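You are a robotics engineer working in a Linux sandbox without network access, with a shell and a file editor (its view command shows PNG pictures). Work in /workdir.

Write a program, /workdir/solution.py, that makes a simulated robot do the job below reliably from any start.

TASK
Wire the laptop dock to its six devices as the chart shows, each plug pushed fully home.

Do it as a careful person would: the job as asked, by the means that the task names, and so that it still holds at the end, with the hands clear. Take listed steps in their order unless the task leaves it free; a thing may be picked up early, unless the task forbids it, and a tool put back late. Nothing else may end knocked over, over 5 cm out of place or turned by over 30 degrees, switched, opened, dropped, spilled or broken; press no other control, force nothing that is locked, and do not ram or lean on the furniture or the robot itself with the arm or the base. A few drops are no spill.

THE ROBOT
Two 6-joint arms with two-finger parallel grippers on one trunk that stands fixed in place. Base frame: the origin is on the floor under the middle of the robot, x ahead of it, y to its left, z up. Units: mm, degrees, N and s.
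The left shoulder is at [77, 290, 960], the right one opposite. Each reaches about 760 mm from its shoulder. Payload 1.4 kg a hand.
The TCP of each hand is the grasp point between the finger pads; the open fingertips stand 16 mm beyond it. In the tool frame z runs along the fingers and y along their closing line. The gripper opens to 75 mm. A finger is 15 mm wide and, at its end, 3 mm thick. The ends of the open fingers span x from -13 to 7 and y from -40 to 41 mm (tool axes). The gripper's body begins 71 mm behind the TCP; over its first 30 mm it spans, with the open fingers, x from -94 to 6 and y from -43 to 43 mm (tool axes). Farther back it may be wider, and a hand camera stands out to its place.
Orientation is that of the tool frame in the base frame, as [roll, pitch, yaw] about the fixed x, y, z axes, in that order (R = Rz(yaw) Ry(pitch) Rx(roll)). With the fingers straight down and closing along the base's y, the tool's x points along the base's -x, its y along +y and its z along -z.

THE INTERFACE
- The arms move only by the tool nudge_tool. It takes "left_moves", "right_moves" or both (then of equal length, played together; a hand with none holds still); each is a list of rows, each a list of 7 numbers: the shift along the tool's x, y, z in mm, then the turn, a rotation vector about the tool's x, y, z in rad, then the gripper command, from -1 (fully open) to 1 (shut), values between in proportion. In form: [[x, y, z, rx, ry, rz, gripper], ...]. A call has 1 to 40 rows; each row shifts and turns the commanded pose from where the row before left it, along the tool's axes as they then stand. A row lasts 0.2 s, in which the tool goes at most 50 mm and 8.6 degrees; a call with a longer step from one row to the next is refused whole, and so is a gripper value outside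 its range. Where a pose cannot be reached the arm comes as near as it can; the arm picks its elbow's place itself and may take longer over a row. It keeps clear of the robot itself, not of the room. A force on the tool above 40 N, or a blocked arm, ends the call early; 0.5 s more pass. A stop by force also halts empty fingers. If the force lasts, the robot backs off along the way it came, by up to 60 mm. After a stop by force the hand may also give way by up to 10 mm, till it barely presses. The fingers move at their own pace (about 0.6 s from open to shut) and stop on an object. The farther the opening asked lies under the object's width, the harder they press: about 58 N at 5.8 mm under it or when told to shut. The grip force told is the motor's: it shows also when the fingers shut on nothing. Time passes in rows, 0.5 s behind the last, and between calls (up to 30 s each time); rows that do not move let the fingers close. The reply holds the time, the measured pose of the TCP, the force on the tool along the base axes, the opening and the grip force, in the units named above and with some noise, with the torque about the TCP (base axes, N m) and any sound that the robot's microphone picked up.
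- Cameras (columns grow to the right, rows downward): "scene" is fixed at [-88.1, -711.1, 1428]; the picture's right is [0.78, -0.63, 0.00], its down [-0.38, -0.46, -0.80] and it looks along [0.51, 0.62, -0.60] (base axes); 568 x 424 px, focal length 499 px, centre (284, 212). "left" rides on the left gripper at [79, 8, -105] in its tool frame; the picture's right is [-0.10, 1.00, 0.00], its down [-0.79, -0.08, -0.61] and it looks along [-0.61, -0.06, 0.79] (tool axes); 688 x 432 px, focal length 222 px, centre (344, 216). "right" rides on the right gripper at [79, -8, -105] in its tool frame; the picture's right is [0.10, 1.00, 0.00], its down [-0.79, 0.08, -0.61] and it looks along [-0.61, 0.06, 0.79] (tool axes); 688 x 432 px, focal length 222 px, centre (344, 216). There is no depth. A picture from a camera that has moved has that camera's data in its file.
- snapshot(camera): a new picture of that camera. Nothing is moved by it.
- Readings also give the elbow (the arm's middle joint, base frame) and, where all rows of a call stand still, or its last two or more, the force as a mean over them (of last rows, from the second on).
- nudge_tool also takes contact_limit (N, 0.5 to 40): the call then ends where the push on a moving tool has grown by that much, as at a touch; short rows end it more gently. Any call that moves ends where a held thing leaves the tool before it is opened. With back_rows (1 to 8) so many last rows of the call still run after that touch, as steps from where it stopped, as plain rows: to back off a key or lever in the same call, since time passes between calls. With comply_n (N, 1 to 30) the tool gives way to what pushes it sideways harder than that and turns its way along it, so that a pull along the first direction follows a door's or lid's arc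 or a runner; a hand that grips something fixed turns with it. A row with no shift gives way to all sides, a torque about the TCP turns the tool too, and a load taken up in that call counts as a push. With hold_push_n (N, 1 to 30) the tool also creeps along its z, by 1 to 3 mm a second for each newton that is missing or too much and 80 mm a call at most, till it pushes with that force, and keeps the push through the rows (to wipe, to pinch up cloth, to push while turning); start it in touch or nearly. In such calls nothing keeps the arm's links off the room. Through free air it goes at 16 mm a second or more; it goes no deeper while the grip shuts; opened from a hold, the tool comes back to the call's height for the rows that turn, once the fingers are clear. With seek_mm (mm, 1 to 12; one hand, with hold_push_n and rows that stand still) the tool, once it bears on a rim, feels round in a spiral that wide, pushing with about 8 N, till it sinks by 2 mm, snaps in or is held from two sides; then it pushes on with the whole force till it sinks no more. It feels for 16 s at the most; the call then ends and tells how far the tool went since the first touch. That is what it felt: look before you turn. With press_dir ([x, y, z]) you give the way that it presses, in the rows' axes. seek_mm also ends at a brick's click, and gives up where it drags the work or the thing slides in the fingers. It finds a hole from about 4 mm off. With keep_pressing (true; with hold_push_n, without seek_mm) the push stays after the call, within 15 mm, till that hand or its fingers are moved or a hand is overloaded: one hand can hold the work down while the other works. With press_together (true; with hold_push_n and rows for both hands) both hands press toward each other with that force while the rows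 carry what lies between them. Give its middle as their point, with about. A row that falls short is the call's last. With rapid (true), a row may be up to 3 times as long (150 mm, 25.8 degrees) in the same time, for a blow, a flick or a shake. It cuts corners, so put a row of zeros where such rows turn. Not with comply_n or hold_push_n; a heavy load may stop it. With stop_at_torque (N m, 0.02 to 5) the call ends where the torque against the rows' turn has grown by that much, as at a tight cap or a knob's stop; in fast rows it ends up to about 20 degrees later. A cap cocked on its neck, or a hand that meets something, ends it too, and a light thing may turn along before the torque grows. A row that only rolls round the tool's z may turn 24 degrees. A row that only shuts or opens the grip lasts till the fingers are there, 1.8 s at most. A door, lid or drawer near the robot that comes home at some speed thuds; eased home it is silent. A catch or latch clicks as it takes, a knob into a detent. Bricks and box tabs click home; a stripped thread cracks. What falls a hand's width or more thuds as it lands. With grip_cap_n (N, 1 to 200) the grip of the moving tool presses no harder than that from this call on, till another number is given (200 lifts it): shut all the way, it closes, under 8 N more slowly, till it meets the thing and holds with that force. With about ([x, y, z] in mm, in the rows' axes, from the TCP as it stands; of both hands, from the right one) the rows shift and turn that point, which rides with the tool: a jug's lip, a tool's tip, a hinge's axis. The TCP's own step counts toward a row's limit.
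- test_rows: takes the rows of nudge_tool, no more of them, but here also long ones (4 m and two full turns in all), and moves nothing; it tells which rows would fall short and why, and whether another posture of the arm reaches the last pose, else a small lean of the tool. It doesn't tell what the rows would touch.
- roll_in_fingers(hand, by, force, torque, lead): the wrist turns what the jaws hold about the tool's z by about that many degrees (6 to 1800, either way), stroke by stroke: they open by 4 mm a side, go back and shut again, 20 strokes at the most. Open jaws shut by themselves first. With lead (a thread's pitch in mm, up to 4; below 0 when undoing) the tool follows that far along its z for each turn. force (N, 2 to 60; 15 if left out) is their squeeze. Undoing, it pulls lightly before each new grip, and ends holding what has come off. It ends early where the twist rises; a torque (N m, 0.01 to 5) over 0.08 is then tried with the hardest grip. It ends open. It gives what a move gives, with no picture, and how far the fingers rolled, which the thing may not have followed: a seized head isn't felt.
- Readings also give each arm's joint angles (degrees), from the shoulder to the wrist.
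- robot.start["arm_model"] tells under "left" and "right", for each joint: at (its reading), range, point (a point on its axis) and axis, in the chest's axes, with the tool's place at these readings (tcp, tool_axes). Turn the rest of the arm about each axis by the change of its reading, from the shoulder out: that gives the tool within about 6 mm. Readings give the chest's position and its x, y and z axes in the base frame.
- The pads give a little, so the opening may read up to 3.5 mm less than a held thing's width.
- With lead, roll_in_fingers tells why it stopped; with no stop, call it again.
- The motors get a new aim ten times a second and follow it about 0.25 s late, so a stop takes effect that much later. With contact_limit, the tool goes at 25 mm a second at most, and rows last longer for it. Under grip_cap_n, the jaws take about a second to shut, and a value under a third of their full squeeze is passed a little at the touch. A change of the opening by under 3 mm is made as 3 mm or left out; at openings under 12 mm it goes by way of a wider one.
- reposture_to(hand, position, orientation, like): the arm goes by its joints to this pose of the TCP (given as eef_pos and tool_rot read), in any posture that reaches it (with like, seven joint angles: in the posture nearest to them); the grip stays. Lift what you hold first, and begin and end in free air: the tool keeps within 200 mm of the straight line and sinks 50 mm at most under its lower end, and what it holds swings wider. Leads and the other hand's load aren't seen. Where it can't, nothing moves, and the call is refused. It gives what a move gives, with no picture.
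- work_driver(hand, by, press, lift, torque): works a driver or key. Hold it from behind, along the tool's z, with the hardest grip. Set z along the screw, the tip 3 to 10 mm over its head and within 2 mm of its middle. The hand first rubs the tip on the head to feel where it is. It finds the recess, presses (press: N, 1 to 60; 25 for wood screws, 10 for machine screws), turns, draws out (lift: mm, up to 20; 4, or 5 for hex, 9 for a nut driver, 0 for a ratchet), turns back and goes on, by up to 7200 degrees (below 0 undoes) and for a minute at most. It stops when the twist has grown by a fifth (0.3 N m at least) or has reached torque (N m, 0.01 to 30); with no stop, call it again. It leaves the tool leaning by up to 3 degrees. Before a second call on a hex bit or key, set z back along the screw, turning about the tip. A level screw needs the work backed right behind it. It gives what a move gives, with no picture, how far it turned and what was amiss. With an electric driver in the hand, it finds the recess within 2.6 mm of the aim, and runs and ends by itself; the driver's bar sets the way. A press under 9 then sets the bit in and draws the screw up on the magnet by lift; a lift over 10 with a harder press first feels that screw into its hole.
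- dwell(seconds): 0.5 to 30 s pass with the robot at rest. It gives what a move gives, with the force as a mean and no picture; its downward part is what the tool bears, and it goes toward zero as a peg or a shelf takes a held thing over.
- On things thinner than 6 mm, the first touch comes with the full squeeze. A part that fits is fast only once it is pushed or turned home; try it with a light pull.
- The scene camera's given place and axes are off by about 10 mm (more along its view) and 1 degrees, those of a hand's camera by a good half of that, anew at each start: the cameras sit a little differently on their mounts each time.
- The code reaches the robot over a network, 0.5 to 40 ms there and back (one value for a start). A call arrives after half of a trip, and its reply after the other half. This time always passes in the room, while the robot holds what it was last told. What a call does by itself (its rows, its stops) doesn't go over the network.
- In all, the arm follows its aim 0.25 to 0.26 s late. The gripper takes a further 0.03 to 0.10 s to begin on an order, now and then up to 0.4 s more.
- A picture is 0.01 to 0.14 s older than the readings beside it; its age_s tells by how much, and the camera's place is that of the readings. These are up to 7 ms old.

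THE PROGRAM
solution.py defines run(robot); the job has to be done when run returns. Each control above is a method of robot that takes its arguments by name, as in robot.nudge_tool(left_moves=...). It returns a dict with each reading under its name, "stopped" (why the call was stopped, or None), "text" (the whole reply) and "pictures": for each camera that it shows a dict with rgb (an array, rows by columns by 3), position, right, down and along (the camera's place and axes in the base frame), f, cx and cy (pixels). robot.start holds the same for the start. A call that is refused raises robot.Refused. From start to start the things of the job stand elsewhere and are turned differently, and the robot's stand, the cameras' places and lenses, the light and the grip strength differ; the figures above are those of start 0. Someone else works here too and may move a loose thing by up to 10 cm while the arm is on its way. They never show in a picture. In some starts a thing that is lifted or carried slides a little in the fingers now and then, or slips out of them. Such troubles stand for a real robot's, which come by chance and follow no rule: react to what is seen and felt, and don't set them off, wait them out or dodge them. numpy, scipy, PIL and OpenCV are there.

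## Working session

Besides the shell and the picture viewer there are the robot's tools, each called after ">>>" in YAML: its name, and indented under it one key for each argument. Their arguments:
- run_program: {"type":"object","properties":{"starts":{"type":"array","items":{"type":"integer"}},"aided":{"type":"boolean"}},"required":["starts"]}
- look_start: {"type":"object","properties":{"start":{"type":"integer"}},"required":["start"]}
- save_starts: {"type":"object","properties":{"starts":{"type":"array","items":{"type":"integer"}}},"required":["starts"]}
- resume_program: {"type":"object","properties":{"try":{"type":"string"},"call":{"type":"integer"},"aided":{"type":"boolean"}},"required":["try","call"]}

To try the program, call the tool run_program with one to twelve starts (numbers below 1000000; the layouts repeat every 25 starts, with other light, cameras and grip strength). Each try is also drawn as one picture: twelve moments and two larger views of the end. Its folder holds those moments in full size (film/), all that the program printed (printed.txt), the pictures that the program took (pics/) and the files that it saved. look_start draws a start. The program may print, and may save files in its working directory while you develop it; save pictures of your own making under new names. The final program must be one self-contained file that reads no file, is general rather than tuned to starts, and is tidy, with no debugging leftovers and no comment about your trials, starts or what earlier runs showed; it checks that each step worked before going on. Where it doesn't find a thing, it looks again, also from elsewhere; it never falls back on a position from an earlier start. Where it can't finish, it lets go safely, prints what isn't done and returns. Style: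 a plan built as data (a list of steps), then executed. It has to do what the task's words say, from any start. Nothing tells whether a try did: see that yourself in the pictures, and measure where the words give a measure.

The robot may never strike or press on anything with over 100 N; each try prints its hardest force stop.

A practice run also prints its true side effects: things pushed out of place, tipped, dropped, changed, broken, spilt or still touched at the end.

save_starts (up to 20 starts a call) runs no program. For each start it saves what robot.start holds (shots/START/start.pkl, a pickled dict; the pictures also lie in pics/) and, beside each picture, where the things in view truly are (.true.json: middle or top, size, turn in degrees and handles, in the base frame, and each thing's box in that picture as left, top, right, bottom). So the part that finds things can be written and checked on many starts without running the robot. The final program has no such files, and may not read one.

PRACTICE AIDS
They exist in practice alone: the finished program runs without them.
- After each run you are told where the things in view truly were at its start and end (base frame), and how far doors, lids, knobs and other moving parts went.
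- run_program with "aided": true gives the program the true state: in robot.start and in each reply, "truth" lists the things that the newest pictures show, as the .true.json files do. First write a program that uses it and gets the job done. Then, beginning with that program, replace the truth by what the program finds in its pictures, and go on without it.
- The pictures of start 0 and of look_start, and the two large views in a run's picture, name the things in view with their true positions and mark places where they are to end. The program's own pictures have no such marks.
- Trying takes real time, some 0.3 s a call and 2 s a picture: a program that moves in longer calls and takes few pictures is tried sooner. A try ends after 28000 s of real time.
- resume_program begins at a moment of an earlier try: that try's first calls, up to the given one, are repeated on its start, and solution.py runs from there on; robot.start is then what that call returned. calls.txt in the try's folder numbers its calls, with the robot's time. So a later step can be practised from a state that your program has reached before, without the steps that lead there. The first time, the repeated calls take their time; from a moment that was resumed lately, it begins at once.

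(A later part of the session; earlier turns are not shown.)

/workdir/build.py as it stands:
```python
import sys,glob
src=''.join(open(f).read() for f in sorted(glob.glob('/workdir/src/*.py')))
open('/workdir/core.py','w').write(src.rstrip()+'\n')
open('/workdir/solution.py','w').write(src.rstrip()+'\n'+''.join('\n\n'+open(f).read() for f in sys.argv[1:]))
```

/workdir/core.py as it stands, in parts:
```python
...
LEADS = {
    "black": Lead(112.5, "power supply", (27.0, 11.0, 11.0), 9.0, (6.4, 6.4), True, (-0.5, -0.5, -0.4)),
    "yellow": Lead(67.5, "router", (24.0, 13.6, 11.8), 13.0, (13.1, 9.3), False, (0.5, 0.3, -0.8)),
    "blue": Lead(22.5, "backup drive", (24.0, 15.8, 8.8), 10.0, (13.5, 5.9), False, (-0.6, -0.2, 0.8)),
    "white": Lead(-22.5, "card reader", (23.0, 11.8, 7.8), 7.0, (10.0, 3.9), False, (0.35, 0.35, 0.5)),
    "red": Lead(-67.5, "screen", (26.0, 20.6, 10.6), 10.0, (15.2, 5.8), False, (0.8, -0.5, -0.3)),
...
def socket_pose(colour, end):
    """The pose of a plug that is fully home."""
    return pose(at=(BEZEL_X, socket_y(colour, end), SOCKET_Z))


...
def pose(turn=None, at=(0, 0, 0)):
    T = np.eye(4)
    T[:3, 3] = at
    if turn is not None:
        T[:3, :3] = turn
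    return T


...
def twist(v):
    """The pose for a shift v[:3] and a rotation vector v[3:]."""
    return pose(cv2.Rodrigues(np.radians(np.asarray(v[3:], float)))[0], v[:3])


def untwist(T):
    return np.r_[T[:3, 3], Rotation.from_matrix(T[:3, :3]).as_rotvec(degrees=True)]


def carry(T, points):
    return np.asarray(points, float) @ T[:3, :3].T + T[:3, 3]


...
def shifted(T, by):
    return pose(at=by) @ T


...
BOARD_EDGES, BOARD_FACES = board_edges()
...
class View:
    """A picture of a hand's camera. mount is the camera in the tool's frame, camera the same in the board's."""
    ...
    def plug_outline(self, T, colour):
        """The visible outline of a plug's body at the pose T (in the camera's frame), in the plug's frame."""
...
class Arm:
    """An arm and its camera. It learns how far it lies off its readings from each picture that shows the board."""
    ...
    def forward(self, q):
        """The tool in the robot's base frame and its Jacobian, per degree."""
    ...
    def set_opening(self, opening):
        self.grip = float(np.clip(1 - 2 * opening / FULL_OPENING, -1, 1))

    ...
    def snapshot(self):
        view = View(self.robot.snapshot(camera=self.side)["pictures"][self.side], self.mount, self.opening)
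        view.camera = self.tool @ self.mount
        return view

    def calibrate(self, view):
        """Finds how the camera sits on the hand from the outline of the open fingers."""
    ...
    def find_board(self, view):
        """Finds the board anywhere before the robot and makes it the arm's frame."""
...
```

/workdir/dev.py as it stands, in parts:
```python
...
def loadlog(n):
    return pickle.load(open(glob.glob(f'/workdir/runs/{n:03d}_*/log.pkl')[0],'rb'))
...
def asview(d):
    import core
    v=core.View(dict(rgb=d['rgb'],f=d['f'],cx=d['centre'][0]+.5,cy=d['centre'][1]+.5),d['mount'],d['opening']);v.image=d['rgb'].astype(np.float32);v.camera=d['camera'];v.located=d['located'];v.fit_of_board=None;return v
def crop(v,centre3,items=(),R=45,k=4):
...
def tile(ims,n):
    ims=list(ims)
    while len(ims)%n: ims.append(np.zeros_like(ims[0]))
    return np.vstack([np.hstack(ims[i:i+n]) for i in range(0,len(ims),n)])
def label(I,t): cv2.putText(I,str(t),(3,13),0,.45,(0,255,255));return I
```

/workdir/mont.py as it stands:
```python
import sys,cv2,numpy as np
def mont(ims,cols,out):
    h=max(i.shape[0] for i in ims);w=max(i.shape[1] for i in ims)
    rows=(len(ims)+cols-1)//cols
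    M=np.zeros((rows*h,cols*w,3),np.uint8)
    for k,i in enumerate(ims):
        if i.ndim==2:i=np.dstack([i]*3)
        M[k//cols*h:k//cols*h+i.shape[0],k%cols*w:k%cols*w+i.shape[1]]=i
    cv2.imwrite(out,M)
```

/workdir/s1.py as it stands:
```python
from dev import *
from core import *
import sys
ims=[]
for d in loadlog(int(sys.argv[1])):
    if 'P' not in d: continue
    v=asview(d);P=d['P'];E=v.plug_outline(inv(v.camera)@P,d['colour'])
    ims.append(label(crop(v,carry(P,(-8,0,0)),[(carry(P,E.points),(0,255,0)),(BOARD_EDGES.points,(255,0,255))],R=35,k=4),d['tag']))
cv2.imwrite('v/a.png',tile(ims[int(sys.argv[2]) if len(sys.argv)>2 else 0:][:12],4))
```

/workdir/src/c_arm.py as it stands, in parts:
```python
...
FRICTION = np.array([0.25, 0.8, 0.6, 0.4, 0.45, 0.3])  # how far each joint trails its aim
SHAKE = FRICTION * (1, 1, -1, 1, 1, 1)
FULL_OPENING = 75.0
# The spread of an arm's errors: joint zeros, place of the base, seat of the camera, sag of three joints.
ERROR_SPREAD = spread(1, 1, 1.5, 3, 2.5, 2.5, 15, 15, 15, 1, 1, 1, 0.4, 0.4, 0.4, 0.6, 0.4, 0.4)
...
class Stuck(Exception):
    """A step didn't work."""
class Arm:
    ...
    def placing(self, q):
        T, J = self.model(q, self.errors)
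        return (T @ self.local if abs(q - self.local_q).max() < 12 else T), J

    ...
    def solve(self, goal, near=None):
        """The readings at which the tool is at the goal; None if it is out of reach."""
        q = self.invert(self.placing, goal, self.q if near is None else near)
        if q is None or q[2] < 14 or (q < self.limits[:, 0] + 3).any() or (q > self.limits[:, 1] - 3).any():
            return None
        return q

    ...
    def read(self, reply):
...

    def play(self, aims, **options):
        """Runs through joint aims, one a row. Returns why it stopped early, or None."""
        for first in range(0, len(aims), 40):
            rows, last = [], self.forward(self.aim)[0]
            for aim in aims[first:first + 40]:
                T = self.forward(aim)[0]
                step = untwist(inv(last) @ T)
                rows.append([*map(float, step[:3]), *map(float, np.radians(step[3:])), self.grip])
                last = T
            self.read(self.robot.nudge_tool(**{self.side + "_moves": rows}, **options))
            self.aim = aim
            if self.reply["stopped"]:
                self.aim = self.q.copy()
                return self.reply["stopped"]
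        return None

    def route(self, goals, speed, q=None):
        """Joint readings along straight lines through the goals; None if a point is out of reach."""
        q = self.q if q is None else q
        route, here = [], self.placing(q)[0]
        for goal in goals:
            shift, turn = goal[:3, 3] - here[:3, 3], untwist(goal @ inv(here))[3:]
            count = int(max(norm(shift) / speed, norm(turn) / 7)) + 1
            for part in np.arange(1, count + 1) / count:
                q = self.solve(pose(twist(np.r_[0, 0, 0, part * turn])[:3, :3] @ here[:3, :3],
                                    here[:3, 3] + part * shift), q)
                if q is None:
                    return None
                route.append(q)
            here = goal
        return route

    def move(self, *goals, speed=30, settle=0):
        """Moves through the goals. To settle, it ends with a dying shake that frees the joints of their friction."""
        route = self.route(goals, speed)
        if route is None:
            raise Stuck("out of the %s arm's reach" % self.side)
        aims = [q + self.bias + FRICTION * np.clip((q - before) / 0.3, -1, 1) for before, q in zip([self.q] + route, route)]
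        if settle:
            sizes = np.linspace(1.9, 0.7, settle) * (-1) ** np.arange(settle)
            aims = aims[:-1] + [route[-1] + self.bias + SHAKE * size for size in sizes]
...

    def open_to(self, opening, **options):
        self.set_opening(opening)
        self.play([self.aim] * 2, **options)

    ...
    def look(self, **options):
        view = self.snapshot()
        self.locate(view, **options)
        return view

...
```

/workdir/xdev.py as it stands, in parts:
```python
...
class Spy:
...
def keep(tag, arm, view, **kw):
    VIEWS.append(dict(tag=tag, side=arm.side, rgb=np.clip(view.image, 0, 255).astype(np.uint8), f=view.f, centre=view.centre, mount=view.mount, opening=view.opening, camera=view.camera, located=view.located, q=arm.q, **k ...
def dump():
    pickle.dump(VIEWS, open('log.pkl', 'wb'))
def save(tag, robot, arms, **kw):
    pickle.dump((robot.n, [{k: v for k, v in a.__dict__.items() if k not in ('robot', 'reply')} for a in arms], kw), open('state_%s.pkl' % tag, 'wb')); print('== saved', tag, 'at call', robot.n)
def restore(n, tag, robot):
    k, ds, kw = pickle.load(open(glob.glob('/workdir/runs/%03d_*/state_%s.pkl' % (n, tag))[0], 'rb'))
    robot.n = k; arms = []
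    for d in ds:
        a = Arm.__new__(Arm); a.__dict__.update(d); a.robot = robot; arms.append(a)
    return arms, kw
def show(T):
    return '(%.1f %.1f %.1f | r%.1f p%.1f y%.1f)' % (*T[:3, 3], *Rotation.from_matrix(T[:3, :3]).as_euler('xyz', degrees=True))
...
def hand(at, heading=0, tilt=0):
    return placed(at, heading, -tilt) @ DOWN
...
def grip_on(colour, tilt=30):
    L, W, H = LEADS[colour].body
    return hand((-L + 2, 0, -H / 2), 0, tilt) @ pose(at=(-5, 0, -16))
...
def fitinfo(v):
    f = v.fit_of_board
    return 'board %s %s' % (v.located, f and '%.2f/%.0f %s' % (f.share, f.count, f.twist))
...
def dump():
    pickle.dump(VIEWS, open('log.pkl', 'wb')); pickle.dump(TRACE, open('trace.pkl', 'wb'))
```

>>> resume_program:
  try: "006_start0"
  call: 40

```text
start 0: the program crashed; ended at 70 s after 9 calls; force stops 0; side effects: rig black lead a is still touched; picture: runs/008_start0/film.png
truly, at the start (base frame, mm): black lead middle [385.0, 78.0, 743.0]; black plug middle [402.0, 264.0, 745.0], turned -5.0 degrees; black plug middle [367.0, -107.0, 745.0], turned 175.0 degrees; yellow lead middle [457.0, -241.0, 744.0]; yellow plug middle [511.0, -61.0, 746.0], turned -17.0 degrees; yellow plug middle [403.0, -422.0, 746.0], turned 164.0 degrees; blue lead middle [471.0, 129.0, 743.0]; blue plug middle [477.0, 316.0, 744.0], turned -2.0 degrees; blue plug middle [464.0, -58.0, 744.0], turned 178.0 degrees; white lead middle [498.0, -359.0, 743.0]; white plug middle [528.0, -175.0, 744.0], turned -9.0 degrees; white plug middle [469.0, -544.0, 744.0], turned 171.0 degrees; red lead middle [464.0, 212.0, 747.0]; red plug middle [499.0, 394.0, 745.0], turned -9.0 degrees; red plug middle [440.0, 27.0, 745.0], turned 171.0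 degrees; green lead middle [436.0, -305.0, 743.0]
truly, at the end (base frame, mm): black lead middle [423.0, 154.0, 750.0]; black plug middle [529.0, 275.0, 771.0], turned -91.0 degrees; yellow lead middle [457.0, -241.0, 744.0]; yellow plug middle [511.0, -61.0, 746.0], turned -17.0 degrees; yellow plug middle [403.0, -422.0, 746.0], turned 164.0 degrees; blue lead middle [471.0, 129.0, 743.0]; blue plug middle [477.0, 316.0, 744.0], turned -2.0 degrees; blue plug middle [464.0, -58.0, 744.0], turned 178.0 degrees; white lead middle [498.0, -359.0, 743.0]; white plug middle [528.0, -175.0, 744.0], turned -9.0 degrees; white plug middle [469.0, -544.0, 744.0], turned 171.0 degrees; red lead middle [464.0, 212.0, 747.0]; red plug middle [499.0, 394.0, 745.0], turned -9.0 degrees; green lead middle [436.0, -305.0, 743.0]; green plug middle [408.0, -118.0, 745.0], turned 8.0 degrees; green plug middle [461.0, -492.0, 745.0], turned -175.0 degrees
-15 (-19.5 -269.6 24.1 | r0.0 p-29.1 y0.1) [-5.19 -0.32  1.9 ] [-0.06  1.41 -0.83 -0.89 -0.07  0.17]
-10 (-19.5 -269.1 24.2 | r0.1 p-28.1 y0.1) [-8.85  0.56  4.5 ] [ 0.01  1.74 -1.08 -2.68 -0.02  0.26]
-5 (-20.1 -269.6 25.5 | r0.3 p-26.5 y-0.2) [-5.96 -0.77  6.6 ] [ 0.13  1.96 -0.65 -5.04 -0.02  0.16]
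0 (-19.7 -268.9 25.7 | r0.4 p-25.6 y-0.1) [-9.76  0.6   8.7 ] [ 0.11  2.3  -0.98 -5.95 -0.04  0.18]
10 (-19.8 -269.0 25.0 | r0.5 p-25.7 y-0.2) [-11.95   0.47  13.8 ] [ 0.18  2.89 -0.61 -8.85 -0.19  0.39]
20 (-19.5 -268.7 24.1 | r0.5 p-26.1 y-0.1) [-18.23  -0.11  17.3 ] [  0.19   3.7   -1.18 -11.28  -0.36   0.56]
30 (-18.6 -268.9 23.6 | r0.6 p-26.3 y-0.2) [-21.29  -0.8   19.6 ] [  0.27   4.41  -1.41 -14.22  -0.45   0.71]
Traceback (most recent call last):
  File "solution.py", line 665, in run
    A.move(hand((x, -270, 22 - max(0, x) * .1), 0, 30 + max(0, x) * .25), speed=5); print(x, showh(A.tool), A.force, A.aim - A.q)
    ~~~~~~^^^^^^^^^^^^^^^^^^^^^^^^^^^^^^^^^^^^^^^^^^^^^^^^^^^^^^^^^^^^^^^^^^^^^^^^
  File "solution.py", line 511, in move
    stopped = self.play(aims)
  File "solution.py", line 652, in play_
    r = _play(s, aims, **o); TRACE.append(dict(side=s.side, aim=np.array(aims[-1]), q=s.q, f=np.array(s.reply[s.side + '_ft_force']), tq=np.array(s.reply[s.side + '_wrist_torque']), t=s.reply['time'], n=s.robot.n, bias=s.bias.copy())); return r
  File "solution.py", line 478, in play
    self.read(self.robot.nudge_tool(**{self.side + "_moves": rows}, **options))
              ~~~~~~~~~~~~~~~~~~~~~^^^^^^^^^^^^^^^^^^^^^^^^^^^^^^^^^^^^^^^^^^^
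  File "solution.py", line 598, in g
    rep = f(**kw); s.n += 1; s.note(rep); s.last = rep
Refused: row 1 steps farther than a row can; nothing moved
```

```bash
cd /workdir && cat > k2.py <<'E'
from dev import *
from core import *
import sys
class Rb: pass
r=Rb();r.start=pickle.load(open('shots/0/start.pkl','rb'))
for d in pickle.load(open(glob.glob('runs/%03d_*/trace.pkl'%int(sys.argv[1]))[0],'rb')):
    A=Arm(r,d['side']);T,J=A.forward(d['q']);tau=np.degrees(J[:3]).T@d['f']/1000+J[3:].T@d['tq']
    print(d['n'],d['aim']-d['q'],-tau,-tau/np.radians(d['aim']-d['q']),d['f'],d['tq'])
E
python3 k2.py 8
```

```text
41 [ 0.01  1.12 -0.73  0.19  0.1   0.25] [-0.03  0.25 -0.61 -0.51  0.01  0.03] [-149.82   12.81   47.77 -153.78    4.08    6.44] [-2.9  0.3  1.7] [-0.03 -0.07  0.03]
42 [-0.06  1.41 -0.83 -0.89 -0.07  0.17] [ 0.23 -0.01 -1.3  -0.93 -0.05  0.02] [-232.37   -0.25   89.91   60.05   35.35    7.32] [-5.2  0.   1.9] [ 0.   -0.18  0.02]
43 [ 0.01  1.74 -1.08 -2.68 -0.02  0.26] [-0.13  0.55 -1.9  -1.56  0.09 -0.01] [-524.08   18.27  100.73   33.34 -297.61   -1.69] [-8.8  1.1  4.5] [-0.02 -0.3   0.03]
44 [ 0.13  1.96 -0.65 -5.04 -0.02  0.16] [ 0.39  2.15 -0.19 -0.77  0.    0.08] [171.69  62.81  16.94   8.81  -1.7   29.4 ] [-6.  -0.4  6.6] [ 0.06 -0.33  0.09]
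45 [ 0.11  2.3  -0.98 -5.95 -0.04  0.18] [-0.16  2.56 -0.87 -1.41  0.11  0.02] [ -84.18   63.75   50.91   13.61 -174.38    7.17] [-9.7  1.2  8.7] [-0.06 -0.54  0.05]
46 [ 0.18  2.89 -0.61 -8.85 -0.19  0.39] [-0.05  4.65 -0.17 -1.5   0.16  0.01] [-15.39  92.09  15.95   9.7  -50.32   1.64] [-11.9   1.2  13.8] [-0.03 -0.75  0.05]
47 [  0.19   3.7   -1.18 -11.28  -0.36   0.56] [ 0.33  5.28 -1.32 -2.5   0.15  0.02] [ 97.44  81.75  64.25  12.72 -23.64   2.36] [-18.2   1.   17.3] [ 0.03 -1.06  0.07]
48 [  0.27   4.41  -1.41 -14.22  -0.45   0.71] [ 0.68  5.84 -1.73 -2.98 -0.    0.1 ] [144.14  75.84  70.57  12.02   0.62   8.13] [-21.3   0.5  19.6] [-0.04 -1.17  0.1 ]
```

```bash
cd /workdir && python3 - <<'E'
s=open('src/c_arm.py').read()
a=s.index("    def play(self");b=s.index("    def open_to")
s=s[:a]+'''    def play(self, aims, **options):
        """Runs through joint aims, one a row. Returns why it stopped early, or None."""
        steps = []
        for before, aim in zip([self.aim] + aims, aims):
            step = untwist(inv(self.forward(before)[0]) @ self.forward(aim)[0])
            parts = int(max(norm(step[:3]) / 46, norm(step[3:]) / 8)) + 1
            steps += list(np.linspace(before, aim, parts + 1)[1:])
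        for first in range(0, len(steps), 40):
            rows, last = [], self.forward(self.aim)[0]
            for aim in steps[first:first + 40]:
                T = self.forward(aim)[0]
                step = untwist(inv(last) @ T)
                rows.append([*map(float, step[:3]), *map(float, np.radians(step[3:])), self.grip])
                last = T
            self.read(self.robot.nudge_tool(**{self.side + "_moves": rows}, **options))
            self.aim = aim
            if self.reply["stopped"]:
                self.aim = self.q.copy()
                return self.reply["stopped"]
        return None

    def route(self, goals, speed, q=None):
        """Joint readings along straight lines through the goals; None if a point is out of reach."""
        q = self.q if q is None else q
        route, here = [], self.placing(q)[0]
        for goal in goals:
            shift, turn = goal[:3, 3] - here[:3, 3], untwist(goal @ inv(here))[3:]
            count = int(max(norm(shift) / speed, norm(turn) / 7)) + 1
            for part in np.arange(1, count + 1) / count:
                q = self.solve(pose(twist(np.r_[0, 0, 0, part * turn])[:3, :3] @ here[:3, :3],
                                    here[:3, 3] + part * shift), q)
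                if q is None:
                    return None
                route.append(q)
            here = goal
        return route

    def move(self, *goals, speed=30, settle=0, ff=0.7, shake=0.0):
        """Moves through the goals. To settle, it ends with a dying shake that frees the joints of their friction."""
        route = self.route(goals, speed)
        if route is None:
            raise Stuck("out of the %s arm's reach" % self.side)
        aims = [q + self.bias + ff * FRICTION * np.clip((q - before) / 0.3, -1, 1) + shake * SHAKE * (-1) ** i
                for i, (before, q) in enumerate(zip([self.q] + route, route))]
        if shake:
            aims.append(route[-1] + self.bias)
        if settle:
            sizes = np.linspace(1.9, 0.7, settle) * (-1) ** np.arange(settle)
            aims = aims[:-1] + [route[-1] + self.bias + SHAKE * size for size in sizes]
            aims.append(route[-1] + self.bias)
        stopped = self.play(aims)
        if stopped:
            raise Stuck(stopped)
        if settle:
            self.bias += 0.4 * np.clip(route[-1] - self.q, -0.5, 0.5)

    def bend(self, q, force, at):
        """How far the aims must lie beyond these readings to exert a force at a point (both in the board's frame)."""
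        T, J = self.placing(q)
        moment = np.cross(at - T[:3, 3], force)
        return np.degrees((np.degrees(J[:3]).T @ force + J[3:].T @ moment) / 1000 / STIFFNESS)

'''+s[b:]
s=s.replace("FULL_OPENING = 75.0\n","STIFFNESS = np.array([80, 80, 80, 10, 10, 10.0])  # N m a radian\nFULL_OPENING = 75.0\n")
open('src/c_arm.py','w').write(s)
E
cat > e7.py <<'E'
def run(robot):
    robot = Spy(robot)
    try:
        arms, kw = restore(6, 'front', robot); L, R = arms; A = L; colour = 'black'; lead = LEADS[colour]
        G = grip_on(colour); held = inv(G) @ pose(at=(1.2, 0, 0)); S = socket_pose(colour, lead.device)
        T = lambda *d: shifted(S @ inv(held), d)
        e = lambda *d: untwist(inv(shifted(S, d)) @ A.tool @ held)
        for name, o in (('ff0', dict(ff=0)), ('ff.5', dict(ff=.5)), ('ff.7', dict(ff=.7)), ('sh1', dict(ff=0, shake=1)), ('sh1.4', dict(ff=0, shake=1.4)), ('sh1+ff', dict(ff=.3, shake=1))):
            for i in range(2):
                A.move(T(-24, 0, 0), speed=8, settle=7); a = e(-24, 0, 0)
                A.move(T(-16, 0, 0), speed=1.5, **o); print(name, a, e(-16, 0, 0))
        for dy, dz in ((0, 0), (2, 0), (4, 0), (-3, 0), (0, 3), (0, -3), (0, 5), (-5, 0), (0, -5)):
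            A.move(shifted(A.tool, (-8, 0, 0)), T(-16, dy, dz), speed=4, settle=7); a = e(0, 0, 0)
            A.move(T(-10, dy, dz), speed=1.5, ff=.3, shake=1); b = e(0, 0, 0)
            A.move(T(-3, dy, dz), speed=1.5, ff=.3, shake=1); print(dy, dz, a[:3], b[:3], e(0, 0, 0), A.force)
        A.move(shifted(A.tool, (-8, 0, 0)), T(-16, 0, 0), speed=4, settle=7); v = A.look()
        A.move(T(-3, 0, 0), speed=1.5, ff=.3, shake=1); print(e(0, 0, 0), A.force)
        q = A.solve(T(0, 0, 0))
        for F in (4, 8, 12, 16, 20, 24, 28, 32):
            A.play(list(np.linspace(A.aim, q + A.bias + A.bend(q, np.array([F, 0, 0.]), S[:3, 3]), 3)[1:])); print(F, e(0, 0, 0), A.force, A.aim - A.q)
        v = A.look(); print(fitinfo(v), e(0, 0, 0)); keep('in', A, v, P=S, colour=colour)
        A.play(list(np.linspace(A.aim, A.q + A.bias, 6)[1:])); print(e(0, 0, 0), A.force)
        A.open_to(26)
        v = A.look(); print(fitinfo(v), e(0, 0, 0)); keep('open', A, v, P=S, colour=colour)
        A.move(shifted(A.tool, (-10, 0, 35)))
        v = A.look(); print(fitinfo(v)); keep('off', A, v, P=S, colour=colour)
    finally:
        dump()
E
python3 build.py xdev.py e7.py
```

```text
(no output)
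```

>>> resume_program:
  try: "006_start0"
  call: 40

```text
start 0: the program ran to its end; ended at 185 s after 68 calls; force stops 0; side effects: none; picture: runs/009_start0/film.png
truly, at the start (base frame, mm): black lead middle [385.0, 78.0, 743.0]; black plug middle [402.0, 264.0, 745.0], turned -5.0 degrees; black plug middle [367.0, -107.0, 745.0], turned 175.0 degrees; yellow lead middle [457.0, -241.0, 744.0]; yellow plug middle [511.0, -61.0, 746.0], turned -17.0 degrees; yellow plug middle [403.0, -422.0, 746.0], turned 164.0 degrees; blue lead middle [471.0, 129.0, 743.0]; blue plug middle [477.0, 316.0, 744.0], turned -2.0 degrees; blue plug middle [464.0, -58.0, 744.0], turned 178.0 degrees; white lead middle [498.0, -359.0, 743.0]; white plug middle [528.0, -175.0, 744.0], turned -9.0 degrees; white plug middle [469.0, -544.0, 744.0], turned 171.0 degrees; red lead middle [464.0, 212.0, 747.0]; red plug middle [499.0, 394.0, 745.0], turned -9.0 degrees; red plug middle [440.0, 27.0, 745.0], turned 171.0 degrees; green lead middle [436.0, -305.0, 743.0]
truly, at the end (base frame, mm): black lead middle [433.0, 157.0, 751.0]; black plug middle [546.0, 275.0, 772.0], turned -90.0 degrees; black plug middle [382.0, -21.0, 745.0], turned 173.0 degrees; yellow lead middle [457.0, -241.0, 744.0]; yellow plug middle [511.0, -61.0, 746.0], turned -17.0 degrees; yellow plug middle [403.0, -422.0, 746.0], turned 164.0 degrees; blue lead middle [471.0, 129.0, 743.0]; blue plug middle [477.0, 316.0, 744.0], turned -2.0 degrees; blue plug middle [464.0, -58.0, 744.0], turned 178.0 degrees; white lead middle [498.0, -359.0, 743.0]; white plug middle [528.0, -175.0, 744.0], turned -9.0 degrees; white plug middle [469.0, -544.0, 744.0], turned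 171.0 degrees; red lead middle [464.0, 212.0, 747.0]; red plug middle [499.0, 394.0, 745.0], turned -9.0 degrees; red plug middle [440.0, 27.0, 745.0], turned 171.0 degrees; green lead middle [436.0, -305.0, 743.0]
ut the tool's z of: [120.0, -110.0]", 'stops so far: 1', 'stopped in row 2 (left hand): the arm was blocked; the commanded pose is now the measured one']
12 [-4.29  0.69  2.48 -0.03  0.6   0.22] [ 1.07 -0.94 -4.6 ] [0. 0. 0. 0. 0. 0.]
   [call 98] stopped in row 4 (left hand): the arm was blocked; the commanded pose is now the measured one | ['time: 172.8', "left joints allow a turn about the tool's z of: [120.0, -110.0]", 'stops so far: 2', 'stopped in row 4 (left hand): the arm was blocked; the commanded pose is now the measured one']
16 [-2.48  0.85  2.76 -0.06  0.39  0.22] [ 0.15 -1.31 -4.7 ] [0. 0. 0. 0. 0. 0.]
   [call 99] stopped in row 6 (left hand): the arm was blocked; the commanded pose is now the measured one | ['time: 175.1', "left joints allow a turn about the tool's z of: [120.0, -110.0]", 'heard: snap', 'stops so far: 3', 'stopped in row 6 (left hand): the arm was blocked; the commanded pose is now the measured one']
20 [ 0.87  0.99  2.37 -0.13 -0.31  0.26] [ 0.56 -1.12 -4.  ] [0. 0. 0. 0. 0. 0.]
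   [call 100] stopped in row 6 (left hand): the arm was blocked; the commanded pose is now the measured one | ['time: 177.2', "left joints allow a turn about the tool's z of: [120.0, -110.0]", 'stops so far: 4', 'stopped in row 6 (left hand): the arm was blocked; the commanded pose is now the measured one']
24 [ 0.83  0.96  2.52  0.   -0.23  0.31] [ 1.39 -0.25 -5.6 ] [0. 0. 0. 0. 0. 0.]
   [call 101] stopped in row 8 (left hand): the arm was blocked; the commanded pose is now the measured one | ['time: 179.5', "left joints allow a turn about the tool's z of: [120.0, -110.0]", 'stops so far: 5', 'stopped in row 8 (left hand): the arm was blocked; the commanded pose is now the measured one']
28 [ 1.09  0.53  3.54 -0.06 -0.29  0.31] [-3.55 -1.27 -4.9 ] [0. 0. 0. 0. 0. 0.]
   [call 102] stopped in row 8 (left hand): the arm was blocked; the commanded pose is now the measured one | ['time: 181.6', "left joints allow a turn about the tool's z of: [120.0, -110.0]", 'stops so far: 6', 'stopped in row 8 (left hand): the arm was blocked; the commanded pose is now the measured one']
32 [ 1.09  0.3   5.2  -0.27 -1.01  0.36] [-2.32 -0.51 -4.4 ] [0. 0. 0. 0. 0. 0.]
board True 0.85/137 [ 0.05  0.78 -0.08 -0.05  0.03 -0.03] [ 0.98  0.03  4.59 -0.19 -0.99  0.34]
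[ 0.9   0.49  3.38 -0.08 -0.25  0.41] [-3.48  0.53 -2.  ]
board True 0.85/148 [0.23 0.03 0.11 0.08 0.12 0.01] [ 4.83 -0.23  5.99 -0.29 -1.22  0.37]
board True 0.86/177 [-0.27 -0.19  0.17 -0.    0.02  0.05]
```

```bash
cd /workdir && cat runs/009*/printed.txt; python3 s1.py 9
```

```text
ff0 [ 1.07  0.11  0.7   0.07 -0.15  0.1 ] [ 0.58 -0.25  4.84  0.01 -0.89  0.14]
ff0 [ 0.52 -0.3  -0.67 -0.08 -0.01 -0.08] [ 0.12 -0.2   4.91 -0.15 -0.86 -0.07]
ff.5 [ 0.12 -0.37 -0.28  0.09  0.05 -0.07] [ 0.23  0.01  4.44 -0.   -0.68  0.05]
ff.5 [-0.3  -0.48  1.54  0.01 -0.28 -0.25] [ 0.43 -0.62  3.59 -0.05 -0.56 -0.2 ]
ff.7 [-0.88 -0.58 -0.67  0.    0.05  0.13] [ 0.99 -0.23  4.43 -0.09 -0.48  0.2 ]
ff.7 [-1.42  0.2  -0.95  0.14  0.19  0.03] [ 1.88  0.12  4.53  0.04 -0.76  0.07]
sh1 [ 0.78  0.43 -0.1  -0.07 -0.18  0.18] [ 1.53 -0.36  4.54 -0.14 -0.53  0.18]
sh1 [-1.16  0.32  0.64  0.01 -0.01 -0.02] [ 0.33 -0.45  2.49  0.01 -0.19 -0.03]
sh1.4 [-1.05 -0.93 -0.04  0.01  0.18 -0.14] [-0.04 -0.83  2.47  0.04 -0.2  -0.04]
sh1.4 [ 1.03 -0.26  0.17  0.04 -0.09 -0.03] [-0.11 -0.08  3.01 -0.17 -0.25 -0.02]
sh1+ff [-1.16 -0.47 -0.68  0.    0.29 -0.06] [ 0.39  0.04  2.25 -0.07 -0.15  0.02]
sh1+ff [ 1.34  0.04 -0.19 -0.08 -0.18 -0.  ] [-0.5   0.26  1.67 -0.1  -0.1  -0.02]
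0 0 [-13.7   -0.6    4.36] [-11.42   0.26   2.36] [-6.37  0.1   1.51 -0.1   0.05  0.01] [-1.58  0.66 -0.2 ]
2 0 [-16.16   2.34  -0.9 ] [-8.79  1.91  2.02] [-6.37  1.58  1.73 -0.28  0.4   0.09] [ 0.  0. -1.]
4 0 [-15.04   4.96  -0.11] [-10.8    4.94   1.58] [-7.72  4.42  0.24 -0.23  0.45  0.02] [-4.49  0.27  1.4 ]
-3 0 [-16.99  -2.26  -1.61] [-8.1  -2.42  2.99] [-7.66 -2.43  0.09  0.19  0.66  0.09] [-2.81 -0.1   0.5 ]
0 3 [-15.83  -0.65   3.87] [-11.14   0.54   5.44] [-6.83  1.38  2.71 -0.09  0.48  0.19] [-2.42 -0.61 -0.8 ]
0 -3 [-14.87   1.13  -2.18] [-11.83   1.11  -2.09] [-7.97  0.08 -3.6   0.02  0.57 -0.05] [-1.11 -0.16 -0.3 ]
0 5 [-16.5   -0.2    3.06] [-9.72  0.58  6.91] [-7.41  0.23  5.1  -0.05  0.57  0.04] [-2.76  1.   -0.1 ]
-5 0 [-16.56  -3.71   0.65] [-9.49 -4.57  1.83] [-7.69 -4.98 -1.4   0.1   1.03 -0.08] [-1.91 -0.13  0.5 ]
0 -5 [-16.82   0.3   -5.59] [-9.63 -0.68 -1.85] [-7.8   0.21 -5.61  0.05  0.72  0.01] [-0.2   0.01 -1.1 ]
[-6.99  0.83  2.23 -0.07  0.57  0.2 ] [-0.82 -0.47  0.6 ]
4 [-3.71  0.67  3.3   0.07  0.29  0.2 ] [-3.52 -0.37 -1.  ] [-0.03  0.29 -2.27 -5.93  0.05  0.03]
8 [-2.02  1.18  3.78  0.07 -0.07  0.23] [-8.94  1.84 -1.2 ] [ -0.04  -0.31  -3.38 -11.05   0.28   0.08]
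   [call 97] stopped in row 2 (left hand): the arm was blocked; the commanded pose is now the measured one | ['time: 171.0', "left joints allow a turn about the tool's z of: [120.0, -110.0]", 'stops so far: 1', 'stopped in row 2 (left hand): the arm was blocked; the commanded pose is now the measured one']
12 [-4.29  0.69  2.48 -0.03  0.6   0.22] [ 1.07 -0.94 -4.6 ] [0. 0. 0. 0. 0. 0.]
   [call 98] stopped in row 4 (left hand): the arm was blocked; the commanded pose is now the measured one | ['time: 172.8', "left joints allow a turn about the tool's z of: [120.0, -110.0]", 'stops so far: 2', 'stopped in row 4 (left hand): the arm was blocked; the commanded pose is now the measured one']
16 [-2.48  0.85  2.76 -0.06  0.39  0.22] [ 0.15 -1.31 -4.7 ] [0. 0. 0. 0. 0. 0.]
   [call 99] stopped in row 6 (left hand): the arm was blocked; the commanded pose is now the measured one | ['time: 175.1', "left joints allow a turn about the tool's z of: [120.0, -110.0]", 'heard: snap', 'stops so far: 3', 'stopped in row 6 (left hand): the arm was blocked; the commanded pose is now the measured one']
20 [ 0.87  0.99  2.37 -0.13 -0.31  0.26] [ 0.56 -1.12 -4.  ] [0. 0. 0. 0. 0. 0.]
   [call 100] stopped in row 6 (left hand): the arm was blocked; the commanded pose is now the measured one | ['time: 177.2', "left joints allow a turn about the tool's z of: [120.0, -110.0]", 'stops so far: 4', 'stopped in row 6 (left hand): the arm was blocked; the commanded pose is now the measured one']
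24 [ 0.83  0.96  2.52  0.   -0.23  0.31] [ 1.39 -0.25 -5.6 ] [0. 0. 0. 0. 0. 0.]
   [call 101] stopped in row 8 (left hand): the arm was blocked; the commanded pose is now the measured one | ['time: 179.5', "left joints allow a turn about the tool's z of: [120.0, -110.0]", 'stops so far: 5', 'stopped in row 8 (left hand): the arm was blocked; the commanded pose is now the measured one']
28 [ 1.09  0.53  3.54 -0.06 -0.29  0.31] [-3.55 -1.27 -4.9 ] [0. 0. 0. 0. 0. 0.]
   [call 102] stopped in row 8 (left hand): the arm was blocked; the commanded pose is now the measured one | ['time: 181.6', "left joints allow a turn about the tool's z of: [120.0, -110.0]", 'stops so far: 6', 'stopped in row 8 (left hand): the arm was blocked; the commanded pose is now the measured one']
32 [ 1.09  0.3   5.2  -0.27 -1.01  0.36] [-2.32 -0.51 -4.4 ] [0. 0. 0. 0. 0. 0.]
board True 0.85/137 [ 0.05  0.78 -0.08 -0.05  0.03 -0.03] [ 0.98  0.03  4.59 -0.19 -0.99  0.34]
[ 0.9   0.49  3.38 -0.08 -0.25  0.41] [-3.48  0.53 -2.  ]
board True 0.85/148 [0.23 0.03 0.11 0.08 0.12 0.01] [ 4.83 -0.23  5.99 -0.29 -1.22  0.37]
board True 0.86/177 [-0.27 -0.19  0.17 -0.    0.02  0.05]
```

```bash
cd /workdir && cat > s2.py <<'E'
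from dev import *
from core import *
ims=[]
for d in loadlog(9):
    v=asview(d)
    for dz in (0,2.4):
        P=shifted(d['P'],(0,0,dz));E=v.plug_outline(inv(v.camera)@P,d['colour'])
        if d['tag']!='in': ims.append(label(crop(v,carry(d['P'],(-8,0,0)),[(carry(P,E.points),(0,255,0)),(BOARD_EDGES.points,(255,0,255))],R=40,k=5),d['tag']+str(dz)))
    print(v.camera[:3,3])
cv2.imwrite('v/a.png',tile(ims,2))
E
python3 s2.py
```

```text
[-155.16  361.43   98.8 ]
[-151.58  361.2    99.55]
[-153.95  361.28  136.9 ]
```

View /workdir/v/a.png

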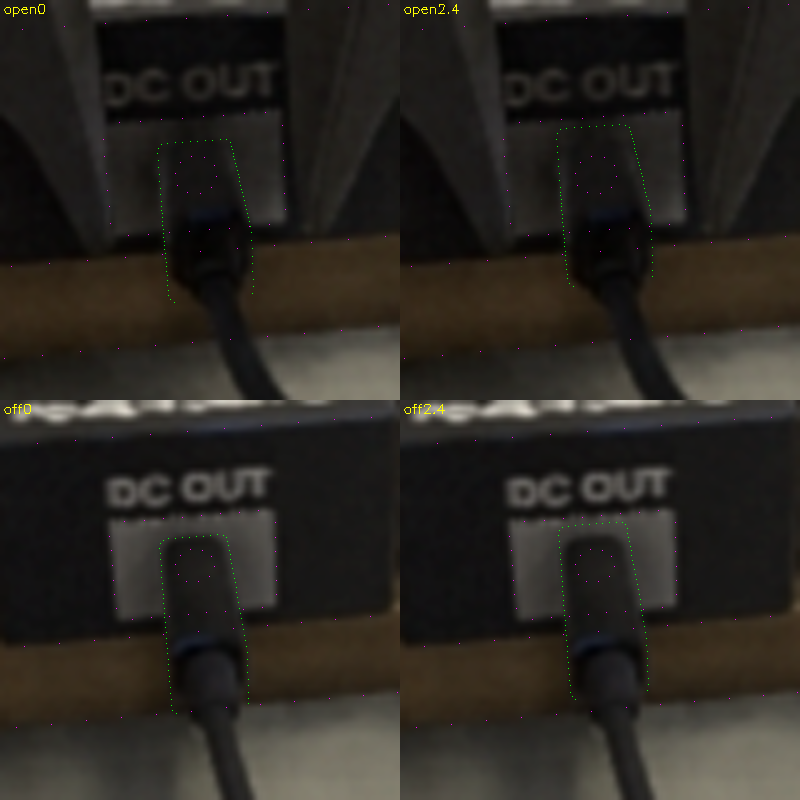

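```bash
cd /workdir && cat > e8.py <<'E'
def run(robot):
    robot = Spy(robot)
    try:
        arms = [Arm(robot, s) for s in ('left', 'right')]
        for A in arms:
            print('calibrate', A.calibrate(View(robot.start['pictures'][A.side], A.mount, A.opening)))
            A.set_opening(0)
        def base(A, y): A.move(A.to_board @ hand((335, y * A.sign, 930)), speed=45)
        base(arms[1], 380)
        for A in arms:
            base(A, 110)
            v = A.snapshot(); print('find', A.find_board(v), fitinfo(v), show(inv(A.to_board))); keep('find', A, v)
            y0 = (A.to_board @ (400, 230 * A.sign, 0, 1))[1]
            for at, h, t in (((-110, y0, 120), 0, 20), ((-90, y0, 100), 50, 25), ((-90, y0, 100), -50, 25)):
                A.move(hand(at, h, t), speed=45); v = A.look(); print(fitinfo(v)); keep('cal', A, v)
            for y in (90, 380):
                base(A, y); v = A.look(); print(fitinfo(v)); keep('survey', A, v, truth=robot.last_truth)
            print(A.errors)
        save('begin', robot, arms)
    finally:
        dump()
E
python3 build.py xdev.py e8.py
```

```text
(no output)
```

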